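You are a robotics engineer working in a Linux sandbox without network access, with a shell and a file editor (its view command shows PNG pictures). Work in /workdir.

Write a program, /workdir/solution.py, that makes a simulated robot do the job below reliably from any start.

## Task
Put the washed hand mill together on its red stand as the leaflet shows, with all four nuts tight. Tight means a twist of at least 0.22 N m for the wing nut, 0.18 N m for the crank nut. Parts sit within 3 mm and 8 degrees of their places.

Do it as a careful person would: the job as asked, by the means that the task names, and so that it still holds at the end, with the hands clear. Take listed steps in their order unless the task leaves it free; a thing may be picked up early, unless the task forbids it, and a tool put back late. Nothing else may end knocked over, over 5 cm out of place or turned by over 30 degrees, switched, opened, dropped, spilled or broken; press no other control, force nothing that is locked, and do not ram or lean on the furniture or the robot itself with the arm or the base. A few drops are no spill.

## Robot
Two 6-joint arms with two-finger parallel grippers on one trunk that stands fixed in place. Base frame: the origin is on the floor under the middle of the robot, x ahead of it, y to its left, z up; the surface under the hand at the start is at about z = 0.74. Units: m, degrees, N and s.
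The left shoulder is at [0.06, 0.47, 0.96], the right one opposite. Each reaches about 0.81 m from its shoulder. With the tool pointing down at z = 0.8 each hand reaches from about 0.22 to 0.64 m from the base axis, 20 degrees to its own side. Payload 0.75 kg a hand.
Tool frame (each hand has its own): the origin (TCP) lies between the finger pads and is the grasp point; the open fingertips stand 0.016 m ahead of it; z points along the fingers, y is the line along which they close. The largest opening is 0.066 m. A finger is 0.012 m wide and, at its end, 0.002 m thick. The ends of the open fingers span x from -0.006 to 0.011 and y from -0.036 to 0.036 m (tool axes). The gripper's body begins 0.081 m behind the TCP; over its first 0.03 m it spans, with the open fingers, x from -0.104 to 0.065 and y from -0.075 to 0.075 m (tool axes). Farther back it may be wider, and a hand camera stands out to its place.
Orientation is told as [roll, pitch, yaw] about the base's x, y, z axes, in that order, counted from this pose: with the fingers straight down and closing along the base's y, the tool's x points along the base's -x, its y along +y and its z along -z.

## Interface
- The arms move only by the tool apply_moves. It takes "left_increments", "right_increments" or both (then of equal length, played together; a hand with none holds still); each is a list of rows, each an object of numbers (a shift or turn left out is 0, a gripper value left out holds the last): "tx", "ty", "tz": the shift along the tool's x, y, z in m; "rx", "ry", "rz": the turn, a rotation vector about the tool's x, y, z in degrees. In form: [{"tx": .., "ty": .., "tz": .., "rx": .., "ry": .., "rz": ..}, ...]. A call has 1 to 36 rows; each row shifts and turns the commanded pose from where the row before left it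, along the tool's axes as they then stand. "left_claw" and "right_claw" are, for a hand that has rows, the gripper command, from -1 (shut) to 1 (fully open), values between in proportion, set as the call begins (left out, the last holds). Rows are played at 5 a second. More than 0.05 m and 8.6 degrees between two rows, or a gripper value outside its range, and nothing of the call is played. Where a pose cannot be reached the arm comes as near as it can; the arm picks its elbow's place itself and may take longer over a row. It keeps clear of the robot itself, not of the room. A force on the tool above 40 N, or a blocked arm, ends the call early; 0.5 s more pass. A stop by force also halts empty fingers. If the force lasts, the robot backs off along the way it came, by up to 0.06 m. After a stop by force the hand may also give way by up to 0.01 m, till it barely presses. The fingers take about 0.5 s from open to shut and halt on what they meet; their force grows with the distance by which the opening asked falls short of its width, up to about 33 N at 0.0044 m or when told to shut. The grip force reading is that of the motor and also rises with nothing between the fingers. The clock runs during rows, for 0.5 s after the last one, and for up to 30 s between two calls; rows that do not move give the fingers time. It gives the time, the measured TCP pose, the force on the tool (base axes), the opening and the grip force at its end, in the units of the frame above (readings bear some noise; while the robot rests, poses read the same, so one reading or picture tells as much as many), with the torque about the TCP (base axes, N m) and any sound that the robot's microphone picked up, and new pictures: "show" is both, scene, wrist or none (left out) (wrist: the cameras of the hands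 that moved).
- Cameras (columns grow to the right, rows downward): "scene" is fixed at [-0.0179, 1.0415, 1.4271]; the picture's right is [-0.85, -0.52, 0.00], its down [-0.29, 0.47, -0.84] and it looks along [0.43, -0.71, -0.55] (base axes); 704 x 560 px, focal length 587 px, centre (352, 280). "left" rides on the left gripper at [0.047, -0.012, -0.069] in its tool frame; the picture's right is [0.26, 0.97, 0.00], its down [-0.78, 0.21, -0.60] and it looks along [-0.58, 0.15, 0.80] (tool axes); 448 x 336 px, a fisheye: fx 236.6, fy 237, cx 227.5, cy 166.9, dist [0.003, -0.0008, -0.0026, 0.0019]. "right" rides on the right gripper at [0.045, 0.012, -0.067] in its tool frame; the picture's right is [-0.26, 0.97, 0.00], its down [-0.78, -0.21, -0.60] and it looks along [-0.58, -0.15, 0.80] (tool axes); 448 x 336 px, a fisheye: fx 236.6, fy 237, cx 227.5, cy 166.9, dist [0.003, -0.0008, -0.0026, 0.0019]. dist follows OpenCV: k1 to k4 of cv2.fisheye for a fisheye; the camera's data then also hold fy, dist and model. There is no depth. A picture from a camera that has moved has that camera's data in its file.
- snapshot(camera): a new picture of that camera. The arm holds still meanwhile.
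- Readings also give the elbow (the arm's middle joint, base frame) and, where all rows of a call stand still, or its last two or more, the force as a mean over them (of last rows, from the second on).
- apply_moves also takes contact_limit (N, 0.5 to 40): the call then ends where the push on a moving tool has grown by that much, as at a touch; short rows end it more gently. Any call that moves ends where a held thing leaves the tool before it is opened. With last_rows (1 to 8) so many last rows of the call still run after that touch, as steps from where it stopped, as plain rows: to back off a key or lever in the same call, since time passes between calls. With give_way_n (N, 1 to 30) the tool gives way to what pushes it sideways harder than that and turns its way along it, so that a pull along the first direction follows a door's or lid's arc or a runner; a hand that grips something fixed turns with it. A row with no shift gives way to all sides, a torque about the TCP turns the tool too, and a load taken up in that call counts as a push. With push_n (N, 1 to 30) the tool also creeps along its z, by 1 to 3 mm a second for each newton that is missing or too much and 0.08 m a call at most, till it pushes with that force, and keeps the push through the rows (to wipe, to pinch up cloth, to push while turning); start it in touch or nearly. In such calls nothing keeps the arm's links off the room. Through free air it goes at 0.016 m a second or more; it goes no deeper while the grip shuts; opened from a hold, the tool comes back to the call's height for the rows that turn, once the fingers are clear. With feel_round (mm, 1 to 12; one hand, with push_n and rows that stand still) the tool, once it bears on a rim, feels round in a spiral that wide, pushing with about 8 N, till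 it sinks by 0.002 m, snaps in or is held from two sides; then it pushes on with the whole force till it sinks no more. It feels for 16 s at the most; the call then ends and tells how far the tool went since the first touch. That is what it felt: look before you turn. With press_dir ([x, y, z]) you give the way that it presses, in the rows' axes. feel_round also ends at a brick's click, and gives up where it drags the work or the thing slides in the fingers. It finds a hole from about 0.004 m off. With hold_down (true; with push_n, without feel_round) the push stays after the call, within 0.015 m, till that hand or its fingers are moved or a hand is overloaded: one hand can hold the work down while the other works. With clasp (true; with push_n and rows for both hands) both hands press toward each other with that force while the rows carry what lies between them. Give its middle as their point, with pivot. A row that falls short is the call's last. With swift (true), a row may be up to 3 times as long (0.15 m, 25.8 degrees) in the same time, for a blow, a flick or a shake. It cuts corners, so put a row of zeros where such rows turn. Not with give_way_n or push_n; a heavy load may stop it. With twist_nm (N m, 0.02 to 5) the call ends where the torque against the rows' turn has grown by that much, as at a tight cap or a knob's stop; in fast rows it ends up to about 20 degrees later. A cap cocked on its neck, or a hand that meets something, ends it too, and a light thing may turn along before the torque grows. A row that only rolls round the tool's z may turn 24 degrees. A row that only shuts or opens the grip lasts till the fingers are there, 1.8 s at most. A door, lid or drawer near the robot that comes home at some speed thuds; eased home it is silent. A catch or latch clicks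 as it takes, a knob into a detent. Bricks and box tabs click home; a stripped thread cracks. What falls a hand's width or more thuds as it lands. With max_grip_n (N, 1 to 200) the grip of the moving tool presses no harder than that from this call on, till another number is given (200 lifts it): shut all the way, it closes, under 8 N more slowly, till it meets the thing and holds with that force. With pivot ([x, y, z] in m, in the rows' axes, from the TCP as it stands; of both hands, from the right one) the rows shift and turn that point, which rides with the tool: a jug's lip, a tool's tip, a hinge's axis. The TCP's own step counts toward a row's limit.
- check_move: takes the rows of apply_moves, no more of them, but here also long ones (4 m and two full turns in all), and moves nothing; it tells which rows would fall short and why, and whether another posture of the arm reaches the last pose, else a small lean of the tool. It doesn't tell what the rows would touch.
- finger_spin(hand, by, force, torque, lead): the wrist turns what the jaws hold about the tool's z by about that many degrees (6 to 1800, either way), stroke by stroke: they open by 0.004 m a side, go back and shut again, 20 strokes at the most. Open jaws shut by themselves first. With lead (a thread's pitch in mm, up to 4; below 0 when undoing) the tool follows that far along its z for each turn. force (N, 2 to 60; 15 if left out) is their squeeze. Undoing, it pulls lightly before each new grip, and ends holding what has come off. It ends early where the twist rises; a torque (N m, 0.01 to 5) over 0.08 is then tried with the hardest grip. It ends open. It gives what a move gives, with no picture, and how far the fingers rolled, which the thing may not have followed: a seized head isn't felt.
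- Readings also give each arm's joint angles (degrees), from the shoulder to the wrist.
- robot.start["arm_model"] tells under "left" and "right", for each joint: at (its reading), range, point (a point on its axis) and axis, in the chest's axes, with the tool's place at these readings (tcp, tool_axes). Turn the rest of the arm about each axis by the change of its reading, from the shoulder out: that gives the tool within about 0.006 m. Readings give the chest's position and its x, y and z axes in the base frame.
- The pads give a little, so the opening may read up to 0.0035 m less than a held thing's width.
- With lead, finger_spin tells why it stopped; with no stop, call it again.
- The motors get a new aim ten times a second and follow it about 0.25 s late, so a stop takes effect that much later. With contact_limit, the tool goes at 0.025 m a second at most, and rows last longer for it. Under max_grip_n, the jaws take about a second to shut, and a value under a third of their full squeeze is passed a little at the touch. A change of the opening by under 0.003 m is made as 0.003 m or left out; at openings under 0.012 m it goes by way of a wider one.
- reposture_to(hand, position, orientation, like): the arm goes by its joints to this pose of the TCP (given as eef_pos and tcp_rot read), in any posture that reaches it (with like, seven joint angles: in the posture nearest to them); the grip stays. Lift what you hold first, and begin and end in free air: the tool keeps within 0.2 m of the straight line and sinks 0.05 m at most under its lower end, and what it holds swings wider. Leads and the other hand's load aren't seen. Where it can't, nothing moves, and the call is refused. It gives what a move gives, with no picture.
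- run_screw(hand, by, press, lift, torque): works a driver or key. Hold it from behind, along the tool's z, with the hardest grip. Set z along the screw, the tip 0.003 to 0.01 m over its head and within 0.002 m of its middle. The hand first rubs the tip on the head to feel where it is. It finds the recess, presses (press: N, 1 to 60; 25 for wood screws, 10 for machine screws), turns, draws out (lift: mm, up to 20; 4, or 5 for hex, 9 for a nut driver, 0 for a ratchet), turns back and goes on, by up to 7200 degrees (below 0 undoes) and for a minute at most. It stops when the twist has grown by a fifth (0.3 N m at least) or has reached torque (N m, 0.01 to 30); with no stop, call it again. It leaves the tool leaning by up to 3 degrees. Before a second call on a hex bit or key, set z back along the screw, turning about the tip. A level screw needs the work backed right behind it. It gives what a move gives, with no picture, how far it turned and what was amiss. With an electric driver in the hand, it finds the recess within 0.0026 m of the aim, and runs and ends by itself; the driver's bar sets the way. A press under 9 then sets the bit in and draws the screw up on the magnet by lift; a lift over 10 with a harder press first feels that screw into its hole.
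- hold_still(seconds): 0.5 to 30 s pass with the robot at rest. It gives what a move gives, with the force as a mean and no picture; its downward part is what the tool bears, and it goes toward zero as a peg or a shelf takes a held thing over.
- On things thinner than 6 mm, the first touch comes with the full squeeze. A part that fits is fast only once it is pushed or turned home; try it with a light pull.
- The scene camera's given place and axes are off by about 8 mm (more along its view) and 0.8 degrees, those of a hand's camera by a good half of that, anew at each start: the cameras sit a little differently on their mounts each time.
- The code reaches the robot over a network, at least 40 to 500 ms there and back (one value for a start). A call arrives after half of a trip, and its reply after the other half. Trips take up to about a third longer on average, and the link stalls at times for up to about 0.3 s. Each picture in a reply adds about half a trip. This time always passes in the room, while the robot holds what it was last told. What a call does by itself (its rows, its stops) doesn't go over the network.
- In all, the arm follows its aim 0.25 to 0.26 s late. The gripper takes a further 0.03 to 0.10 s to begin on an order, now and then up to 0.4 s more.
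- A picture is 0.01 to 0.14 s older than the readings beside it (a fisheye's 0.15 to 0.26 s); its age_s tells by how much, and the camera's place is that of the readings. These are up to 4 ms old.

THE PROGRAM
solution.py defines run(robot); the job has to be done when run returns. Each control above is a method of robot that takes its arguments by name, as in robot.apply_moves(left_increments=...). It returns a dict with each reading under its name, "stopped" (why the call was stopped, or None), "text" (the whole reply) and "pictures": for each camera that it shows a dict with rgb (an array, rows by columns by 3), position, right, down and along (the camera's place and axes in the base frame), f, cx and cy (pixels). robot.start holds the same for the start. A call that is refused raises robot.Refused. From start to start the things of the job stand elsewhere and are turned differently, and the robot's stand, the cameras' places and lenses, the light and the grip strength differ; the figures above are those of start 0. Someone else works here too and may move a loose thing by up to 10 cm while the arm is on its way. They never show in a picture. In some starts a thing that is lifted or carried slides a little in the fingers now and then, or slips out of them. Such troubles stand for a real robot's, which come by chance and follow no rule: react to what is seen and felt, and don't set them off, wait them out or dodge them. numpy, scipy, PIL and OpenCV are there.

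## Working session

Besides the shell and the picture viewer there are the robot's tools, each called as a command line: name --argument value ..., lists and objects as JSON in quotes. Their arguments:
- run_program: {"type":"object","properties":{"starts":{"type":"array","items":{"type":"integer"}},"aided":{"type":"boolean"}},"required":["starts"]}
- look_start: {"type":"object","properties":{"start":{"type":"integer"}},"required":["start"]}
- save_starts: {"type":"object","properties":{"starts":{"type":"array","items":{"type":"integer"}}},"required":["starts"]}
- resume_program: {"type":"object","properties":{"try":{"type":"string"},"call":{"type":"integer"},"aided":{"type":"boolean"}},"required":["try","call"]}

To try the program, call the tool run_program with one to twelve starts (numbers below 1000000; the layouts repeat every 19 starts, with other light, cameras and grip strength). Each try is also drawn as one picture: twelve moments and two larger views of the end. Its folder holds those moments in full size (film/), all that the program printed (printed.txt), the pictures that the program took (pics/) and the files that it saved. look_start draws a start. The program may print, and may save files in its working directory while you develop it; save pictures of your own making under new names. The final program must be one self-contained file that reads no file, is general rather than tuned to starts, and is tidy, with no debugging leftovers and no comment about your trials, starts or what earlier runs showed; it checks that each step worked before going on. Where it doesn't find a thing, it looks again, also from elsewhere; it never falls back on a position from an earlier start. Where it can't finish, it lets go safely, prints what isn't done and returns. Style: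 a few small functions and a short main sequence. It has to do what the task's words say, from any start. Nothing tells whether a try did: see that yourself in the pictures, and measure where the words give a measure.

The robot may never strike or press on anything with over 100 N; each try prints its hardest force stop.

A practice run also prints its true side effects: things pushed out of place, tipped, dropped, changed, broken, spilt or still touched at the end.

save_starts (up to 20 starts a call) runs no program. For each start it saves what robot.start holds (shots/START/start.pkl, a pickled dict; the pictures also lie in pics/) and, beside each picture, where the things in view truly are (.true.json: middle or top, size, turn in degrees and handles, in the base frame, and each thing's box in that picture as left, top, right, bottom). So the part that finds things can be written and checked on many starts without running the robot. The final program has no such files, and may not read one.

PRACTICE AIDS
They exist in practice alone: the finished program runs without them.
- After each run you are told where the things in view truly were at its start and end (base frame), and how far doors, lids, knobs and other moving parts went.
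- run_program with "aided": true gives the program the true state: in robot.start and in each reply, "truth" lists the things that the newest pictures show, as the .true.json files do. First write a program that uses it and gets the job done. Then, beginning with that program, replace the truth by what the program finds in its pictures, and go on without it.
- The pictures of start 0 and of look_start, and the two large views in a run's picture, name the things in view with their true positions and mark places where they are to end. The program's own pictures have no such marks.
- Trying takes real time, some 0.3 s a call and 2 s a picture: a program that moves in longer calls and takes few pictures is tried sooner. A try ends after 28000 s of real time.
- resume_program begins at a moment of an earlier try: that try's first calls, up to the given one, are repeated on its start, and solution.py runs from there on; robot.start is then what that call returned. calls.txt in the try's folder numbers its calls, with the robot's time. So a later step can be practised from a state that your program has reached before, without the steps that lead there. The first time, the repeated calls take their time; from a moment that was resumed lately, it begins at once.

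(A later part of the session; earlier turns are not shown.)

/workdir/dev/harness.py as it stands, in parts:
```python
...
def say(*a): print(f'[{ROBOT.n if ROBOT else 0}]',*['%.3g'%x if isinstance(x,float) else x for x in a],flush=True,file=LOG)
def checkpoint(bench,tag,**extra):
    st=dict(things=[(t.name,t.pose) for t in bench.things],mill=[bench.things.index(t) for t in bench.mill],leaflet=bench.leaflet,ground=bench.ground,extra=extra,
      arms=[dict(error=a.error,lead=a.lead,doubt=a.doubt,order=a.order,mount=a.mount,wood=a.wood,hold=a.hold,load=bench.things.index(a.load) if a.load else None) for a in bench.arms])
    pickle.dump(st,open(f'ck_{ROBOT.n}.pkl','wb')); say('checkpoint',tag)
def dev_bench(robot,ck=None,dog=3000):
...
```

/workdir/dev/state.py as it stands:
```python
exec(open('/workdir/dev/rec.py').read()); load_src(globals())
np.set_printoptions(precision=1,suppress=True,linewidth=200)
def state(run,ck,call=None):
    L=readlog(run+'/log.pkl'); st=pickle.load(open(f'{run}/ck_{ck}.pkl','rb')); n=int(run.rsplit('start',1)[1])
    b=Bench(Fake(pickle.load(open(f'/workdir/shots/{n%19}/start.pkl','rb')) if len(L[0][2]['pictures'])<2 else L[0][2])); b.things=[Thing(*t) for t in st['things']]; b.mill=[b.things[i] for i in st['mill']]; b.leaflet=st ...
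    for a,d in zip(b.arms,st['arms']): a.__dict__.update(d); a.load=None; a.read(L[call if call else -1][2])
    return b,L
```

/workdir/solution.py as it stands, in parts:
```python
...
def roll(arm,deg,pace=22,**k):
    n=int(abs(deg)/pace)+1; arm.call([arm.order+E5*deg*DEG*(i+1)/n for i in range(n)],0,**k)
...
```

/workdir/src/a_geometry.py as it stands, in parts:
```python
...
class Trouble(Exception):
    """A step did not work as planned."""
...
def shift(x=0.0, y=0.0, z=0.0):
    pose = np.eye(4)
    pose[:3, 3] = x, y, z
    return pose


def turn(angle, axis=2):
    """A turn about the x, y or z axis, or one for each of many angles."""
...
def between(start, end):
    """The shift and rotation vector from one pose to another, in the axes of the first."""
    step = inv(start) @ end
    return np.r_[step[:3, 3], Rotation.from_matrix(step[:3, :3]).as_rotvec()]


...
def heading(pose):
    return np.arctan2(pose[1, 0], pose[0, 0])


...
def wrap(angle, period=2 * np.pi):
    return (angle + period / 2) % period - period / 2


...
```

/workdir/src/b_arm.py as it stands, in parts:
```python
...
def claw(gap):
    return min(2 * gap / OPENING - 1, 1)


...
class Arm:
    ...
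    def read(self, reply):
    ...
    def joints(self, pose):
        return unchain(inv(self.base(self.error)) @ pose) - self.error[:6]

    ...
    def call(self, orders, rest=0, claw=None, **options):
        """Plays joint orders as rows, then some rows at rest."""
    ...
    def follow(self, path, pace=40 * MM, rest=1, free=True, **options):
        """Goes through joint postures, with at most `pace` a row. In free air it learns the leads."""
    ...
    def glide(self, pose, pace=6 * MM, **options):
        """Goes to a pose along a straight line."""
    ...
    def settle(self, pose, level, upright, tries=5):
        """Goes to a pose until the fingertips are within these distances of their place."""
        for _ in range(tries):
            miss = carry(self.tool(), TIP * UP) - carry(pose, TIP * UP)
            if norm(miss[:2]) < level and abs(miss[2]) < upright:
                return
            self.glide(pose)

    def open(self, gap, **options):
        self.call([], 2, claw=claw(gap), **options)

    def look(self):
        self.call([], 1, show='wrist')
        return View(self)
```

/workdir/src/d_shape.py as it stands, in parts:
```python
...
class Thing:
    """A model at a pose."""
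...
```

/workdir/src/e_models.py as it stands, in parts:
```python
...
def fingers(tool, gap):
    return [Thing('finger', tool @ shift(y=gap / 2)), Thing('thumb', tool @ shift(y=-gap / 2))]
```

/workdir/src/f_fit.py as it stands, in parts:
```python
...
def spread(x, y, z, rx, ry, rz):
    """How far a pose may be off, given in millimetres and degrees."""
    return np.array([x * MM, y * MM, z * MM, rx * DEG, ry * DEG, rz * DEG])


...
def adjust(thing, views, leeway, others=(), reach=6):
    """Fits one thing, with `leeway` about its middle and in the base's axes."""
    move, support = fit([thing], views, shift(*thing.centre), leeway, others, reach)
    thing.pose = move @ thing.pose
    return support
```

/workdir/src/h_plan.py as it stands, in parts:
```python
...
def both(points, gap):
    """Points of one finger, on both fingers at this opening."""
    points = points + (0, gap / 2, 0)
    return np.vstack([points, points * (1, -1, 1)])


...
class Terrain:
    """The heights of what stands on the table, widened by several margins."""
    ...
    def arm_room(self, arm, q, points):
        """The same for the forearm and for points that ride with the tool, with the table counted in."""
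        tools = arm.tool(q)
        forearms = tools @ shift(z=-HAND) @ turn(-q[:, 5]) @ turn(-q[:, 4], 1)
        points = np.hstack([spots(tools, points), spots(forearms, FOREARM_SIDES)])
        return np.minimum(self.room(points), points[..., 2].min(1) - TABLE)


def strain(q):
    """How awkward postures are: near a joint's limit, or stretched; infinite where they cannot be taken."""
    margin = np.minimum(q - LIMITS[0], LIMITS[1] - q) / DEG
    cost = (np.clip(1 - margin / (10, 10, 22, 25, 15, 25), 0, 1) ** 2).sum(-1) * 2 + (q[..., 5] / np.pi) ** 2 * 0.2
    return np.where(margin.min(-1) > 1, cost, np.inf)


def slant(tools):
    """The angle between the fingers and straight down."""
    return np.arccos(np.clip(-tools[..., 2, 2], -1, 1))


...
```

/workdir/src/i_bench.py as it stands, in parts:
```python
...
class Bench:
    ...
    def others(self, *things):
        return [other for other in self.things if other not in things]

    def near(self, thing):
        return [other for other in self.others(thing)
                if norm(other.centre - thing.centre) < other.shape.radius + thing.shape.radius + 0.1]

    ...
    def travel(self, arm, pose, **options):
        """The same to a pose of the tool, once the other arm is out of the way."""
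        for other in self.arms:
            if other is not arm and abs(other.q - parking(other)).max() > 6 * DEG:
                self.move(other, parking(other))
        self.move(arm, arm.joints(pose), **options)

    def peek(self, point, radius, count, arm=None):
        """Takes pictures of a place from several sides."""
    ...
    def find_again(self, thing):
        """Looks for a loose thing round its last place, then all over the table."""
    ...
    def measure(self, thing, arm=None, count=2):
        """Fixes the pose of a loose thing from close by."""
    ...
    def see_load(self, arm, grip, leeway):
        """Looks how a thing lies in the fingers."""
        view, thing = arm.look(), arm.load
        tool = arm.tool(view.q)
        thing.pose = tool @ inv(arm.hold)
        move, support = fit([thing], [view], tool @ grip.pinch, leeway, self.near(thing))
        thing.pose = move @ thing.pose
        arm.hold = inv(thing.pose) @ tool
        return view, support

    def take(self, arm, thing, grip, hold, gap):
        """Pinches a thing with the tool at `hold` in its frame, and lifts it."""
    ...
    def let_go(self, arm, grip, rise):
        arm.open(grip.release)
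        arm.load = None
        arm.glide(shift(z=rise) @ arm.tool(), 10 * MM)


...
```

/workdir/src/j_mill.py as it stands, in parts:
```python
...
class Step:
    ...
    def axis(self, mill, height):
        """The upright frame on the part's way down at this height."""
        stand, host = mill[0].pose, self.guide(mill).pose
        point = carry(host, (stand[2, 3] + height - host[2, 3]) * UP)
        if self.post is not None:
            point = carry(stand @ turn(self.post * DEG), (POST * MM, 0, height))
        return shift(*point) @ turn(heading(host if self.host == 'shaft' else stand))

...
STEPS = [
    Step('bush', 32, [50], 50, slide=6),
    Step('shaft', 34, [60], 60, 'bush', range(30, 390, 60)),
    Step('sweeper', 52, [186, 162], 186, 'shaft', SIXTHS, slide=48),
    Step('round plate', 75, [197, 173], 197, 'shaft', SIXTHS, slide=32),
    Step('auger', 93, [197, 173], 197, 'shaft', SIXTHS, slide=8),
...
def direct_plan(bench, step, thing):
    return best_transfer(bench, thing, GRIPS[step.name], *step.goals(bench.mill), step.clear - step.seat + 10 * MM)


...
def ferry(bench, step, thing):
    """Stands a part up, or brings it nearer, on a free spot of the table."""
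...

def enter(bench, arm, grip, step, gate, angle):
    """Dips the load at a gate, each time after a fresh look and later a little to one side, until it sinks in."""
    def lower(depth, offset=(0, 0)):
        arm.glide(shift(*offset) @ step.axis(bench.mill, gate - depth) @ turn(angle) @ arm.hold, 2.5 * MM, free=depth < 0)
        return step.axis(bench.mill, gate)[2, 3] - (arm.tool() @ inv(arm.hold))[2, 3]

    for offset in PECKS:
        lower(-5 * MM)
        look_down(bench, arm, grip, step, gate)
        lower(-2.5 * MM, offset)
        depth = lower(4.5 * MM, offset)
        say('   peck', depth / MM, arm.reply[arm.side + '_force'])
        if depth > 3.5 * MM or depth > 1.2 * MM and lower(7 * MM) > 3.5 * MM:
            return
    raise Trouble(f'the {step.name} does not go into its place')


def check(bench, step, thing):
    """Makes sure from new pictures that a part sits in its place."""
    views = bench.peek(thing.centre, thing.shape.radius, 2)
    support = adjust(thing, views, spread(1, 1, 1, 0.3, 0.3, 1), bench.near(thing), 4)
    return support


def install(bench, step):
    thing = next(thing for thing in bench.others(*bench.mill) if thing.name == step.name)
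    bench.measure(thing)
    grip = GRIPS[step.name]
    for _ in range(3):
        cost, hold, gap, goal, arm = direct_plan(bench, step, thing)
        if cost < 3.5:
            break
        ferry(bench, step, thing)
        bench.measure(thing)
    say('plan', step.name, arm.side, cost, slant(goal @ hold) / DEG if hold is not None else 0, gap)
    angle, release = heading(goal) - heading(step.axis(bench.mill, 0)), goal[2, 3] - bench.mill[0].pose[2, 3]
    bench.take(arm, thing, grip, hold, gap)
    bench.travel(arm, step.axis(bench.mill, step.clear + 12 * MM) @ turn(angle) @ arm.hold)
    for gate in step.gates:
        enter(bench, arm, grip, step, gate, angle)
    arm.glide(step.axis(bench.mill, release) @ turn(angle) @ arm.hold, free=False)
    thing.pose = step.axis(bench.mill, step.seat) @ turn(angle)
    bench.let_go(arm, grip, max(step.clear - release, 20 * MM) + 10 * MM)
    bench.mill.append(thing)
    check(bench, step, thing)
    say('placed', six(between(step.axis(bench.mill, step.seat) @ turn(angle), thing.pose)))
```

```bash
cd /workdir
python3 - <<'E'
p='src/j_mill.py'; s=open(p).read()
a=s.index("def check("); 
s=s[:a]+'''def check(bench, step, thing):
    """Makes sure from new pictures that a part sits in its place."""
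    views = bench.peek(thing.centre, thing.shape.radius, 2)
    support = adjust(thing, views, spread(1, 1, 1, 0.3, 0.3, 1), bench.near(thing), 4)
    return support


def turning_range(arm, step, mill, angle):
    """The angles about its stud through which the hand can turn a held nut, in the order that tightens it."""
    angles = angle + np.arange(360, -361, -5) * DEG
    q = arm.joints(step.axis(mill, step.clear + 6 * MM) @ turn(angles) @ arm.hold)
    bad = np.flatnonzero(np.r_[True, ~(np.nan_to_num(strain(q[1:-1]), nan=9, posinf=9) < 3) | (abs(np.diff(q[:-1, 5])) > 1), True])
    middle = len(angles) // 2
    return angles[bad[bad < middle].max() + 1:bad[bad > middle].min()]


def wrench_posture(bench, step, nut, grip):
    """The arm, and its least tilted posture, for rolling the hand all round a nut on its stud."""
    terrain = Terrain([thing for thing in bench.others(nut) if thing.name != 'buffer'], bench.leaflet)
    point = step.axis(bench.mill, step.seat) @ grip.point
    leans = [(turn(side) @ turn(tilt, 1) @ turn(-side), tilt) for tilt in np.arange(0, 27, 2) * DEG
             for side in np.arange(0, 360 if tilt else 1, 15) * DEG]
    best = (np.inf,)
    for arm, (lean, tilt) in itertools.product(bench.arms, leans):
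        tool = shift(*point[:3, 3]) @ lean @ turn(np.pi, 1) @ shift(z=-grip.pinch[2, 3])
        q = arm.joints(shift(z=12 * MM) @ tool) * (1, 1, 1, 1, 1, 0)
        cost = np.nan_to_num(strain(q), nan=np.inf, posinf=np.inf) + tilt / (6 * DEG)
        if cost < best[0]:
            sweep = arm.joints(tool) * (1, 1, 1, 1, 1, 0) + np.arange(-165, 166, 10)[:, None] * DEG * ROLL
            room = terrain.arm_room(arm, sweep, np.vstack([BODY, both(FINGER_ROOT, SPIN_GAP)])).min()
            best = min(best, (cost + 4 * max(1 - room / (5 * MM), 0) + 100 * (room < 1 * MM), arm, lean), key=lambda b: b[0])
    say('wrench', best[0], best[1].side, np.arccos(best[2][2, 2]) / DEG)
    return best[1:]


def tighten(bench, step, nut, grip):
    """Turns a nut down its stud stroke by stroke until it resists with the wanted torque."""
    arm, lean = wrench_posture(bench, step, nut, grip)
    stroke = 180 * DEG if nut.name == 'wing nut' else 300 * DEG
    for count in range(24):
        holds = shift(*(nut.pose @ grip.point)[:3, 3]) @ lean @ turn(heading(nut.pose) + np.array([0, np.pi])) @ turn(np.pi, 1)
        q = arm.joints(holds[0] @ shift(z=-grip.pinch[2, 3]))
        q[5] = wrap(q[5] + 75 * DEG, np.pi) - 75 * DEG if nut.name == 'wing nut' else -150 * DEG
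        arm.roll(q[5] - arm.q[5], wait=2, claw=claw(SPIN_GAP))
        arm.settle(arm.tool(q), 1.2 * MM, 1.2 * MM)
        adjust(nut, [arm.look()], spread(0.02, 0.02, 1.5, 0.01, 0.01, 8), bench.near(nut))
        height = nut.pose[2, 3] - step.axis(bench.mill, step.seat)[2, 3]
        say('nut', height / MM, heading(nut.pose) / DEG, q[5] / DEG)
        arm.call([], 3, claw=-1, max_grip_n=200)
        start, end = arm.q[5], min(arm.q[5] + stroke, 167 * DEG)
        if height > 1.8 * MM * stroke / np.pi:
            arm.roll(end - start, twist_nm=0.2)
        while arm.q[5] < end - 3 * DEG and arm.twist() < TORQUE:
            arm.roll(min(end - arm.q[5], (TORQUE + 0.05 - arm.twist()) * 30 * DEG))
            say('  twist', arm.q[5] / DEG, arm.twist(), arm.gap)
        nut.pose = nut.pose @ shift(z=-PITCH * (arm.q[5] - start) / (2 * np.pi)) @ turn(start - arm.q[5])
        if arm.twist() >= TORQUE:
            arm.roll(-arm.twist() * 6 * DEG)
            return arm
    raise Trouble(f'the {nut.name} does not get tight')


ROLL, SPIN_GAP, TORQUE, PITCH = np.eye(6)[5], 48 * MM, 0.45, 1.5 * MM


def install(bench, step):
    thing = next(thing for thing in bench.others(*bench.mill) if thing.name == step.name)
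    bench.measure(thing)
    grip = GRIPS[step.name]
    for _ in range(3):
        cost, hold, gap, goal, arm = direct_plan(bench, step, thing)
        if cost < 3.5:
            break
        ferry(bench, step, thing)
        bench.measure(thing)
    say('plan', step.name, arm.side, cost, slant(goal @ hold) / DEG if hold is not None else 0, gap)
    angle, release = heading(goal) - heading(step.axis(bench.mill, 0)), goal[2, 3] - bench.mill[0].pose[2, 3]
    bench.take(arm, thing, grip, hold, gap)
    if 'nut' in step.name:
        angles = turning_range(arm, step, bench.mill, angle)
        angle = angles[0]
        say('range', len(angles) * 5)
    bench.travel(arm, step.axis(bench.mill, step.clear + 12 * MM) @ turn(angle) @ arm.hold)
    for gate in step.gates:
        enter(bench, arm, grip, step, gate, angle, 2.2 * MM if 'nut' in step.name else 3.5 * MM)
    if 'nut' in step.name:
        checkpoint(bench, 'entered', angles=angles)
        arm.follow(arm.joints(step.axis(bench.mill, step.clear - 7 * MM) @ turn(angles) @ arm.hold), free=False)
        thing.pose = step.axis(bench.mill, step.clear - 5 * MM) @ turn(angles[-1])
        say('started', ((arm.tool() @ inv(arm.hold))[:3, 3] - thing.pose[:3, 3]) / MM, arm.twist())
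        arm.load = None
        arm = tighten(bench, step, thing, grip)
        arm.open(SPIN_GAP)
        arm.glide(shift(z=30 * MM) @ arm.tool(), 10 * MM)
    else:
        arm.glide(step.axis(bench.mill, release) @ turn(angle) @ arm.hold, free=False)
        thing.pose = step.axis(bench.mill, step.seat) @ turn(angle)
        bench.let_go(arm, grip, max(step.clear - release, 20 * MM) + 10 * MM)
    bench.mill.append(thing)
    check(bench, step, thing)
    say('placed', six(between(step.axis(bench.mill, step.seat) @ turn(angle), thing.pose)))
'''
s=s.replace("def enter(bench, arm, grip, step, gate, angle):","def enter(bench, arm, grip, step, gate, angle, enough):").replace("depth > 3.5 * MM or depth > 1.2 * MM and lower(7 * MM) > 3.5 * MM","depth > enough or depth > 1.2 * MM and lower(7 * MM) > enough")
open(p,'w').write(s)
p='src/b_arm.py'; s=open(p).read()
s=s.replace('''    def open(self''','''    def roll(self, angle, wait=0, **options):
        """Turns the last joint alone, after some rows at rest."""
        shares = np.r_[np.zeros(wait), np.linspace(0, 1, int(abs(angle) / (20 * DEG)) + 2)[1:]]
        self.call(self.order + shares[:, None] * angle * np.eye(6)[5], **options)

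    def twist(self):
        """The torque against a forward roll."""
        return -self.tool()[:3, 2] @ self.reply[self.side + '_moment']

    def open(self''')
open(p,'w').write(s)
p='src/i_bench.py'; s=open(p).read()
s=s.replace("        move, support = fit([thing], [view], tool @ grip.pinch, leeway, self.near(thing))","        leeway = leeway * (0.3 if thing.name == 'wing nut' and grip is not WING_TIPS else 1)\n        move, support = fit([thing], [view], tool @ grip.pinch, leeway, self.near(thing))")
open(p,'w').write(s)
E
cat > tmp/w1.py <<'E'
exec(open('/workdir/dev/state.py').read()); say=print
b,L=state('runs/016_start0',399); S=b.mill[0].pose.copy(); b.things=b.mill
for xy in ((0.5,0.26),(0.5,0.21),(0.45,-0.04),(0.46,-0.04)):
    d=shift(*(np.array(xy)-b.mill[0].pose[:2,3]))
    for t in b.mill: t.pose=d@t.pose
    b.leaflet*=0
    for st in STEPS[13:16]+STEPS[18:]:
        t0=time.time(); wrench_posture(b,st,Thing(st.name,np.eye(4)),GRIPS[st.name])
    print('%.1fs'%(time.time()-t0))
E
python3 tmp/w1.py 2>&1 | awk '/wrench/{printf "%.1f %s %.0f | ",$2,$3,$4;next}{print}'
```

```text
0.0 left 0 | 0.0 left 0 | 0.0 left 0 | 0.0 left 0 | 0.1s
0.4 left 0 | 0.0 left 0 | 0.0 left 0 | 0.0 left 0 | 0.1s
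4.3 right 24 | 0.0 left 0 | 0.0 right 0 | 1.3 right 6 | 0.1s
5.1 right 26 | 0.0 left 0 | 0.0 right 0 | 1.6 right 8 | 0.1s
```

```bash
cd /workdir
cat > solution.py <<'E'
exec(open('/workdir/dev/harness.py').read())
@guarded
def run(robot):
    b=dev_bench(robot,'/workdir/runs/016_start0/ck_422.pkl',dog=3500)
    for k,step in list(enumerate(STEPS))[b.extra['k']:]:
        for _ in range(3):
            try: install(b,step); break
            except Lost as e: say('LOST',e); b.find_again(e.thing); say('found',e.thing.pose[:3,3],lean(e.thing.pose)/DEG)
        checkpoint(b,step.name,k=k+1)
E
```

```text
(no output)
```

resume_program --try "runs/016_start0" --call 422

```text
start 0: the program ran to its end; ended at 2347 s after 891 calls; force stops 0; side effects: pm knob is still touched; picture: runs/019_start0/film.png
truly, at the start (base frame, m): flanged bush middle [0.313, -0.075, 0.754], turned -81.0 degrees; mill shaft middle [0.59, 0.077, 0.825], turned -90.0 degrees; meal sweeper middle [0.415, -0.16, 0.751], turned 9.0 degrees; round grinding plate middle [0.388, 0.375, 0.749], turned 65.0 degrees; feed auger middle [0.398, 0.078, 0.76], turned -66.0 degrees; guard ring middle [0.409, 0.538, 0.76], turned 42.0 degrees; three-eared grinding plate middle [0.588, 0.525, 0.749], turned 0.0 degrees; brass spacer middle [0.509, 0.406, 0.753], turned -47.0 degrees; rubber buffer middle [0.574, -0.127, 0.744], turned -158.0 degrees; brass spacer middle [0.393, -0.083, 0.753], turned -90.0 degrees; rubber buffer middle [0.53, -0.007, 0.744], turned -175.0 degrees; brass spacer middle [0.38, -0.243, 0.753], turned -43.0 degrees; rubber buffer middle [0.374, 0.008, 0.744], turned 26.0 degrees; mill hopper middle [0.645, 0.721, 0.775], turned -168.0 degrees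; mill crank middle [0.681, -0.118, 0.77], turned -20.0 degrees; wing nut middle [0.525, 0.084, 0.749], turned -155.0 degrees
truly, at the end (base frame, m): mill shaft middle [0.499, 0.261, 0.856], turned -46.0 degrees; round grinding plate middle [0.499, 0.261, 0.825], turned 15.0 degrees; feed auger middle [0.5, 0.261, 0.854], turned 14.0 degrees; guard ring middle [0.502, 0.259, 0.804], turned -92.0 degrees; three-eared grinding plate middle [0.491, 0.278, 0.835], turned 30.0 degrees; brass spacer middle [0.46, 0.189, 0.813], turned -142.0 degrees; rubber buffer middle [0.459, 0.331, 0.837], turned -78.0 degrees; brass spacer middle [0.459, 0.331, 0.813], turned -93.0 degrees; rubber buffer middle [0.458, 0.189, 0.837], turned -126.0 degrees; brass spacer middle [0.581, 0.26, 0.813], turned -117.0 degrees; rubber buffer middle [0.581, 0.26, 0.837], turned 68.0 degrees; mill hopper middle [0.501, 0.259, 0.868], turned 123.0 degrees; mill crank middle [0.528, 0.228, 0.942], turned -50.0 degrees; wing nut middle [0.459, 0.331, 0.853], turned -25.0 degrees; wing nut middle [0.459, 0.189, 0.853], turned -42.0 degrees; wing nut middle [0.582, 0.26, 0.853], turned -29.0 degrees
FAILED <run_path>.Trouble: the crank nut does not get tight
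```

```bash
cd /workdir; cat > dev/brief.sh <<'E'
#!/bin/bash
grep -v "^\[[0-9]*\]    \(fit\|glide\)\|^ \|^$\|checkpoint" $1/say.txt | cut -c1-${2:-130} | awk '/ peck /{printf "p%s ",$3;next} /\] nut /{printf "n%.1f ",$3;next} / twist /{printf "t%.2f ",$4;next} {print}'
E
dev/brief.sh runs/019_start0
```

```text
[424] plan wing nut left 0.581 0 0.0348
[432] range 335
p3.67 [439] started [0.57 -0.84 0.14] 0.00942
[439] wrench 0 left 0
n7.1 n5.6 n5.3 n4.4 n4.0 n3.9 n2.4 n1.5 t0.04 t0.03 t0.05 t0.03 t-0.01 t0.01 t0.04 t0.01 t0.04 t0.04 t0.01 t0.03 t0.02 n1.8 n0.8 t0.05 t0.02 t0.08 t0.05 t0.08 t0.04 t0.02 t0.03 t0.04 t0.06 t0.03 t0.04 t0.03 n0.5 t0.06 t0.12 t0.15 t0.15 t0.17 t0.40 t0.44 t0.49 [539] placed [-0.68 0.30 -1.63 -0.04 -0.08 -23.56]
[541] ferry wing nut left 4.59 20.2 48 24 [0.38 0.47] 0.0566
[559] LOST the wing nut is not where it was
[563] found [0.39 0.46 0.74] 0.0024
[565] plan wing nut left 0.613 0 0.0348
[576] range 340
p4.44 [583] started [0.35 -0.57 -1.04] 0.0813
[583] wrench 0.0128 left 0
n6.1 n5.7 n5.1 n4.3 n3.6 n3.2 n2.4 n1.9 n1.4 t0.04 t0.03 t0.01 t0.04 t0.06 t0.05 t0.07 t0.06 t0.03 t0.07 t0.02 t0.05 t0.01 n0.5 t0.08 t0.04 t0.01 t0.05 t0.01 t0.02 t0.07 t0.05 t0.12 t0.05 t0.04 t0.02 t0.08 n0.9 t0.06 t0.07 t0.13 t0.16 t0.41 t0.47 [674] placed [0.38 -0.35 -0.29 -0.05 0.09 -24.22]
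[676] ferry wing nut left 4.49 19.5 48 24 [0.38 0.47] 0.0566
[693] LOST the wing nut is not where it was
[697] found [0.39 0.47 0.74] 0.00946
[699] plan wing nut left 0.702 8 0.0348
[708] range 340
p3.99 [715] started [-0.14 -0.43 -0.90] 0.0149
[715] wrench 0.247 left 0
n6.6 n6.0 n5.2 n4.4 n3.4 n3.7 n2.4 n1.6 t0.02 t0.04 t0.05 t0.07 t0.04 t0.08 t0.04 t0.07 t0.02 t0.04 t0.06 t0.03 t0.03 n2.1 n0.6 t0.03 t0.05 t0.07 t0.02 t0.06 t0.04 t-0.01 t0.08 t0.03 t0.04 t0.01 t0.03 t0.04 n0.4 t0.05 t0.06 t0.12 t0.11 t0.29 t0.35 t0.52 [809] placed [0.39 -0.27 -2.41 0.08 -0.03 -30.26]
[811] plan hopper left 0.755 21.6 0.021
p4.53 [831] placed [0.23 -0.41 -0.19 -0.28 -0.06 0.12]
[834] ferry crank right 3.93 40.1 40 0 [0.34 0.01] 0.044
[852] plan crank left 0.0675 0 0.044
p3.8 p2.51 [875] placed [0.84 0.65 -0.97 -0.01 1.13 0.63]
[878] ferry crank nut right 0.106 8.03 8 0 [0.34 0.03] 0.0494
[898] plan crank nut left 0.000416 0 0.0494
[907] range 335
p3.39 [915] started [0.69 -1.48 0.40] 0.00176
[915] wrench 0 left 0
n6.2 n8.2 n7.3 n7.5 n4.7 n6.1 n5.9 n6.1 n4.5 n4.4 n3.5 n3.6 n2.2 t0.10 t0.05 t0.07 t0.06 t0.02 t0.09 t0.01 t0.03 t0.01 t-0.02 t-0.02 t-0.01 t0.06 t-0.01 t-0.04 t-0.02 t0.03 t0.00 t0.01 t0.05 t-0.01 n1.9 t0.12 t0.13 t0.07 t0.08 t0.12 t0.04 t0.12 t0.09 t0.06 t0.13 t0.13 t0.11 t0.13 t0.12 t0.14 t0.10 t0.11 t0.14 t0.07 t0.12 t0.06 t0.07 t0.11 t0.07 t0.11 n2.5 t0.13 t0.12 t0.09 t0.07 t0.06 t0.14 t0.10 t0.10 t0.13 t0.12 t0.12 t0.13 t0.08 t0.09 t0.12 t0.12 t0.10 t0.09 t0.09 t0.11 t0.10 t0.13 t0.12 t0.11 t0.08 t0.14 n1.4 t0.09 t0.04 t0.06 t0.04 t0.06 t0.06 t0.08 t0.11 t0.05 t0.10 t0.11 t0.12 t0.12 t0.10 t0.09 t0.06 t0.11 t0.05 t0.09 t0.04 t0.11 t0.07 t0.07 t0.05 n1.8 t0.05 t0.03 t0.10 t0.09 t0.09 t0.10 t0.08 t0.07 t0.08 t0.06 t0.04 t0.11 t0.06 t0.10 t0.06 t0.09 t0.05 t0.07 t0.11 t0.09 t0.04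 t0.06 t0.05 t0.06 n1.2 t0.08 t0.03 t0.08 t0.03 t0.09 t0.05 t0.04 t0.02 t-0.01 t0.03 t0.02 t0.03 t0.02 t-0.00 t0.00 t-0.02 t0.00 t-0.03 t0.04 t0.00 t-0.00 n2.2 t0.05 t0.07 t0.08 t0.07 t0.08 t0.07 t0.08 t0.07 t0.12 t0.08 t0.11 t0.10 t0.11 t0.12 t0.10 t0.11 t0.05 t0.07 t0.08 t0.03 t0.10 t0.13 t0.04 t0.03 n1.3 t0.09 t0.03 t0.07 t0.07 t-0.01 t0.07 t0.03 t-0.00 t0.04 t-0.02 t0.01 t0.08 t0.05 t0.07 t0.02 t0.12 t0.05 t0.05 t0.07 t0.01 t0.06 t0.07 n2.5 t0.09 t0.07 t0.09 t0.10 t0.08 t0.12 t0.06 t0.07 t0.10 t0.09 t0.14 t0.13 t0.12 t0.12 t0.14 t0.08 t0.10 t0.10 t0.06 t0.08 t0.13 t0.06 t0.08 t0.11 t0.06 n1.4 t0.06 t0.05 t0.05 t0.07 t0.06 t0.08 t0.03 t0.03 t0.04 t0.04 t0.08 t0.05 t0.03 t0.01 t0.05 t0.06 t0.01 t0.00 t0.02 t0.05 t0.00 t-0.00 n2.8 t0.03 t0.05 t0.11 t0.07 t0.02 t0.07 t0.07 t0.08 t0.04 t0.04 t0.09 t0.05 t0.10 t0.07 t0.11 t0.08 t0.06 t0.09 t0.09 t0.11 t0.11 t0.08 t0.09 t0.09 n1.0 t0.06 t0.00 t0.05 t0.03 t0.05 t0.05 t0.09 t0.04 t0.07 t0.06 t0.05 t0.05 t0.05 t0.08 t0.08 t0.07 t0.00 t-0.01 t0.07 t0.06 t0.04 t0.08 [1313] Traceback (most recent call last):
<run_path>.Trouble: the crank nut does not get tight
```

```bash
cd /workdir; ls; wc -l src/*.py dev/*; cat solution.py
```

```text
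dev
pics
runs
shots
solution.py
src
start0
tmp
     89 src/a_geometry.py
    166 src/b_arm.py
    167 src/c_view.py
    108 src/d_shape.py
     49 src/e_models.py
     71 src/f_fit.py
    186 src/g_find.py
    169 src/h_plan.py
    145 src/i_bench.py
    249 src/j_mill.py
      0 dev/__pycache__
     58 dev/arm1.py
     31 dev/base0.py
      2 dev/brief.sh
     63 dev/fitkin.py
     91 dev/geo.py
     46 dev/harness.py
     80 dev/kba.py
     36 dev/kba2.py
     18 dev/kin0.py
     19 dev/m1.py
      7 dev/mkpics.py
     19 dev/mock.py
     54 dev/rec.py
     95 dev/sfm.py
      7 dev/state.py
     46 dev/util.py
   2071 total
exec(open('/workdir/dev/harness.py').read())
@guarded
def run(robot):
    b=dev_bench(robot,'/workdir/runs/016_start0/ck_422.pkl',dog=3500)
    for k,step in list(enumerate(STEPS))[b.extra['k']:]:
        for _ in range(3):
            try: install(b,step); break
            except Lost as e: say('LOST',e); b.find_again(e.thing); say('found',e.thing.pose[:3,3],lean(e.thing.pose)/DEG)
        checkpoint(b,step.name,k=k+1)
```

```bash
cd /workdir; cat src/a_geometry.py src/b_arm.py
```

```text
"""Assembles the hand mill on its stand.

The arms first calibrate themselves on the grain of the table. Every part is then found and measured by
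fitting the edges of its model to the hand cameras' pictures: on the table, in the fingers and in its place.
Poses are 4 x 4 matrices in the base frame, in metres; the models are drawn in millimetres.
"""
import itertools
from contextlib import suppress
from functools import cached_property

import cv2
import numpy as np
from numpy.linalg import inv, norm
from scipy.spatial.transform import Rotation

TABLE = 0.74
MM = 0.001
DEG = np.pi / 180
UP = np.array([0.0, 0.0, 1.0])


class Trouble(Exception):
    """A step did not work as planned."""


class Blocked(Trouble):
    """A move was not begun because something is in its way."""


class Lost(Trouble):
    def __init__(self, thing):
        super().__init__(f'the {thing.name} is not where it was')
        self.thing = thing


# ---------------------------------------------------------------- poses

def shift(x=0.0, y=0.0, z=0.0):
    pose = np.eye(4)
    pose[:3, 3] = x, y, z
    return pose


def turn(angle, axis=2):
    """A turn about the x, y or z axis, or one for each of many angles."""
    i, j = (axis + 1) % 3, (axis + 2) % 3
    pose = np.zeros(np.shape(angle) + (4, 4))
    pose[..., axis, axis] = pose[..., 3, 3] = 1
    pose[..., i, i] = pose[..., j, j] = np.cos(angle)
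    pose[..., j, i] = np.sin(angle)
    pose[..., i, j] = -pose[..., j, i]
    return pose


def motion(step):
    """The pose of a shift and a rotation vector."""
    pose = shift(*step[:3])
    pose[:3, :3] = cv2.Rodrigues(np.array(step[3:], float))[0]
    return pose


def between(start, end):
    """The shift and rotation vector from one pose to another, in the axes of the first."""
    step = inv(start) @ end
    return np.r_[step[:3, 3], Rotation.from_matrix(step[:3, :3]).as_rotvec()]


def carry(pose, points):
    return np.asarray(points) @ pose[:3, :3].T + pose[:3, 3]


def heading(pose):
    return np.arctan2(pose[1, 0], pose[0, 0])


def lean(pose):
    return np.arccos(np.clip(pose[2, 2], -1, 1))


def wrap(angle, period=2 * np.pi):
    return (angle + period / 2) % period - period / 2


def distance(a, b):
    return norm(a[:3, 3] - b[:3, 3])


def unit(vectors):
    return vectors / (norm(vectors, axis=-1, keepdims=True) + 1e-15)


# ---------------------------------------------------------------- arms

ELBOW, FOREARM, HAND = (0.05955, 0.0, 0.3), 0.3, 0.1997
LIMITS = np.radians([(-100, -60, 21, -110, 14, -170), (100, 66, 165, 110, 121, 170)])
SLACK = np.radians([0.1, 0.8, 0.35, 0.17, 0.08, 0.08])
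SAG = np.radians([0.0, 0.45, 0.35, 0.0, -0.6, 0.0])
JITTER = np.radians([0.1, 0.2, 0.25, 0.14, 0.2, 0.17])
ERROR_SPREAD = np.r_[[1.5 * DEG] * 6, [8 * MM] * 3, [0.5 * DEG] * 3, [2 * MM] * 3, [0.3 * DEG] * 2]
OPENING, TIP = 66 * MM, 16 * MM


def chain(q):
    """The tool's pose in the shoulder's frame, for one set of joint angles or for many."""
    a = np.moveaxis(q, -1, 0)
    return (turn(a[0]) @ turn(a[1], 1) @ shift(*ELBOW) @ turn(a[2], 1) @ shift(z=FOREARM)
            @ turn(a[3]) @ turn(a[4], 1) @ turn(a[5]) @ shift(z=HAND))


def unchain(pose):
    """The joint angles for tool poses in the shoulder's frame; not numbers where a pose is too far."""
    x, y, z = np.moveaxis(pose[..., :3, 3] - HAND * pose[..., :3, 2], -1, 0)
    upper, crook, pan = norm(ELBOW), np.arctan2(ELBOW[0], ELBOW[2]), np.arctan2(y, x)
    with np.errstate(invalid='ignore'):
        bend = np.arccos((x * x + y * y + z * z - upper ** 2 - FOREARM ** 2) / (2 * upper * FOREARM))
    pitch = np.arctan2(np.hypot(x, y), z) - np.arctan2(FOREARM * np.sin(bend), upper + FOREARM * np.cos(bend))
    wrist = turn(-pitch - bend, 1) @ turn(-pan) @ pose
    return np.stack([pan, pitch - crook, bend + crook, np.arctan2(wrist[..., 1, 2], wrist[..., 0, 2]),
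                     np.arccos(np.clip(wrist[..., 2, 2], -1, 1)),
                     np.arctan2(wrist[..., 2, 1], -wrist[..., 2, 0])], -1)


def reachable(q):
    return np.all((q > LIMITS[0]) & (q < LIMITS[1]), axis=-1)


def claw(gap):
    return min(2 * gap / OPENING - 1, 1)


def picture_pose(picture):
    pose = shift(*picture['position'])
    pose[:3, :3] = Rotation.from_matrix(np.c_[picture['right'], picture['down'], picture['along']]).as_matrix()
    return pose


class Arm:
    """One arm. `error` holds what calibration finds: joint offsets, the camera's mount, the shoulder's place.
    `lead` holds how far each joint's order must run ahead of it: against its weight, and against friction."""

    def __init__(self, robot, side):
        self.robot, self.side = robot, side
        self.outward = 1 if side == 'left' else -1
        self.shoulder = shift(0.06, 0.47 * self.outward, 0.96)
        self.error = np.zeros(len(ERROR_SPREAD))
        self.load = self.hold = None
        self.lead, self.doubt = np.c_[-SAG, SLACK], JITTER[:, None, None] ** 2 * np.diag([9, 0.1])
        self.read(robot.start)
        self.order = self.q - SAG
        self.mount = inv(self.shoulder @ chain(self.q)) @ picture_pose(robot.start['pictures'][side])

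    def read(self, reply):
        pose = shift(*reply[self.side + '_eef_pos'])
        pose[:3, :3] = Rotation.from_euler('xyz', reply[self.side + '_tcp_rot'], degrees=True).as_matrix()
        angles = np.delete(np.radians(reply[self.side + '_joint angles']), 2)
        angles[[0, 3, 5]] *= -self.outward
        self.q = self.blend(angles, pose @ turn(np.pi, 1))
        self.gap = reply[self.side + '_finger_gap']
        self.reply = reply

    def blend(self, q, pose):
        """The joint angles that agree best with both the angles and the tool pose as read."""
        here, weight = chain(q), np.array([3, 3, 3, 1, 1, 1])
        slope = np.array([between(here, there) for there in chain(q + 1e-5 * np.eye(6))]) * weight / 1e-5
        miss = between(self.shoulder @ here, pose) * weight
        return q + np.linalg.solve(slope @ slope.T + np.eye(6), slope @ miss)

    def base(self, error):
        return self.shoulder @ motion(np.r_[error[12:], 0])

    def tool(self, q=None):
        """Where the tool truly is."""
        return self.base(self.error) @ chain((self.q if q is None else q) + self.error[:6])

    def camera(self, q, error):
        return self.base(error) @ chain(q + error[:6]) @ self.mount @ motion(error[6:12])

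    def joints(self, pose):
        return unchain(inv(self.base(self.error)) @ pose) - self.error[:6]

    def bearing(self, point):
        return np.arctan2(point[1] - self.shoulder[1, 3], point[0] - self.shoulder[0, 3])

    def call(self, orders, rest=0, claw=None, **options):
        """Plays joint orders as rows, then some rows at rest."""
        poses = chain(np.array([self.order, *orders]))
        steps = [between(a, b) / np.repeat([1, DEG], 3) for a, b in zip(poses, poses[1:])] + [np.zeros(6)] * rest
        rows = [dict(zip(('tx', 'ty', 'tz', 'rx', 'ry', 'rz'), step.tolist())) for step in steps]
        if claw is not None:
            options[self.side + '_claw'] = float(claw)
        self.order = orders[-1] if len(orders) else self.order
        for first in range(0, len(rows), 36):
            wanted = {k: v for k, v in options.items() if k != 'show' or first + 36 >= len(rows)}
            self.read(self.robot.apply_moves(**{self.side + '_increments': rows[first:first + 36]}, **wanted))
            if self.reply['stopped'] or 'out of reach' in self.reply['text']:
                self.order = self.q.copy()
                raise Trouble(f"the {self.side} arm was stopped ({self.reply['stopped'] or 'out of reach'})")

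    def follow(self, path, pace=40 * MM, rest=1, free=True, **options):
        """Goes through joint postures, with at most `pace` a row. In free air it learns the leads."""
        orders, last, order, side = [], self.q, self.order, np.zeros(6)
        for q in path:
            side = np.where(abs(q - last) > 0.03 * DEG, np.sign(q - last), side)
            aim = q + self.lead[:, 0] + side * self.lead[:, 1]
            probe = chain(np.linspace(order, aim, 9))
            steps = np.array([between(a, b) for a, b in zip(probe, probe[1:])]) * 8
            rows = max(norm(steps[:, :3], axis=1).max() / pace, norm(steps[:, 3:], axis=1).max() / (8 * DEG))
            orders += list(np.linspace(order, aim, int(rows) + 2)[1:])
            last, order = q, aim
        way = abs(last - self.q)[:5].max() / DEG
        self.doubt += JITTER[:, None, None] ** 2 * np.diag([0.25 + way / 8, 0.02 + way / 200]) ** 2
        self.call(orders, rest, **options)
        if free:
            self.learn(np.c_[np.ones(6), side], last - self.q)

    def learn(self, share, miss):
        """A Kalman step for each joint's two leads."""
        pull = np.einsum('nij,nj->ni', self.doubt, share)
        gain = pull / ((pull * share).sum(1) + JITTER ** 2 * np.where(share[:, 1], 1, 2))[:, None]
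        self.lead, self.doubt = self.lead + gain * miss[:, None], self.doubt - gain[..., None] * pull[:, None]
        self.lead[:, 1] = np.clip(self.lead[:, 1], 0.5 * SLACK, 2.5 * SLACK)

    def glide(self, pose, pace=6 * MM, **options):
        """Goes to a pose along a straight line."""
        here = self.tool()
        step = between(here, pose)
        count = int(max(norm(step[:3]) / (10 * MM), norm(step[3:]) / (6 * DEG))) + 1
        path = self.joints(np.array([here @ motion(step * (k + 1) / count) for k in range(count)]))
        if not reachable(path).all():
            raise Trouble(f'the {self.side} arm cannot reach that far')
        self.follow(path, pace, **options)

    def settle(self, pose, level, upright, tries=5):
        """Goes to a pose until the fingertips are within these distances of their place."""
        for _ in range(tries):
            miss = carry(self.tool(), TIP * UP) - carry(pose, TIP * UP)
            if norm(miss[:2]) < level and abs(miss[2]) < upright:
                return
            self.glide(pose)

    def roll(self, angle, wait=0, **options):
        """Turns the last joint alone, after some rows at rest."""
        shares = np.r_[np.zeros(wait), np.linspace(0, 1, int(abs(angle) / (20 * DEG)) + 2)[1:]]
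        self.call(self.order + shares[:, None] * angle * np.eye(6)[5], **options)

    def twist(self):
        """The torque against a forward roll."""
        return -self.tool()[:3, 2] @ self.reply[self.side + '_moment']

    def open(self, gap, **options):
        self.call([], 2, claw=claw(gap), **options)

    def look(self):
        self.call([], 1, show='wrist')
        return View(self)
```

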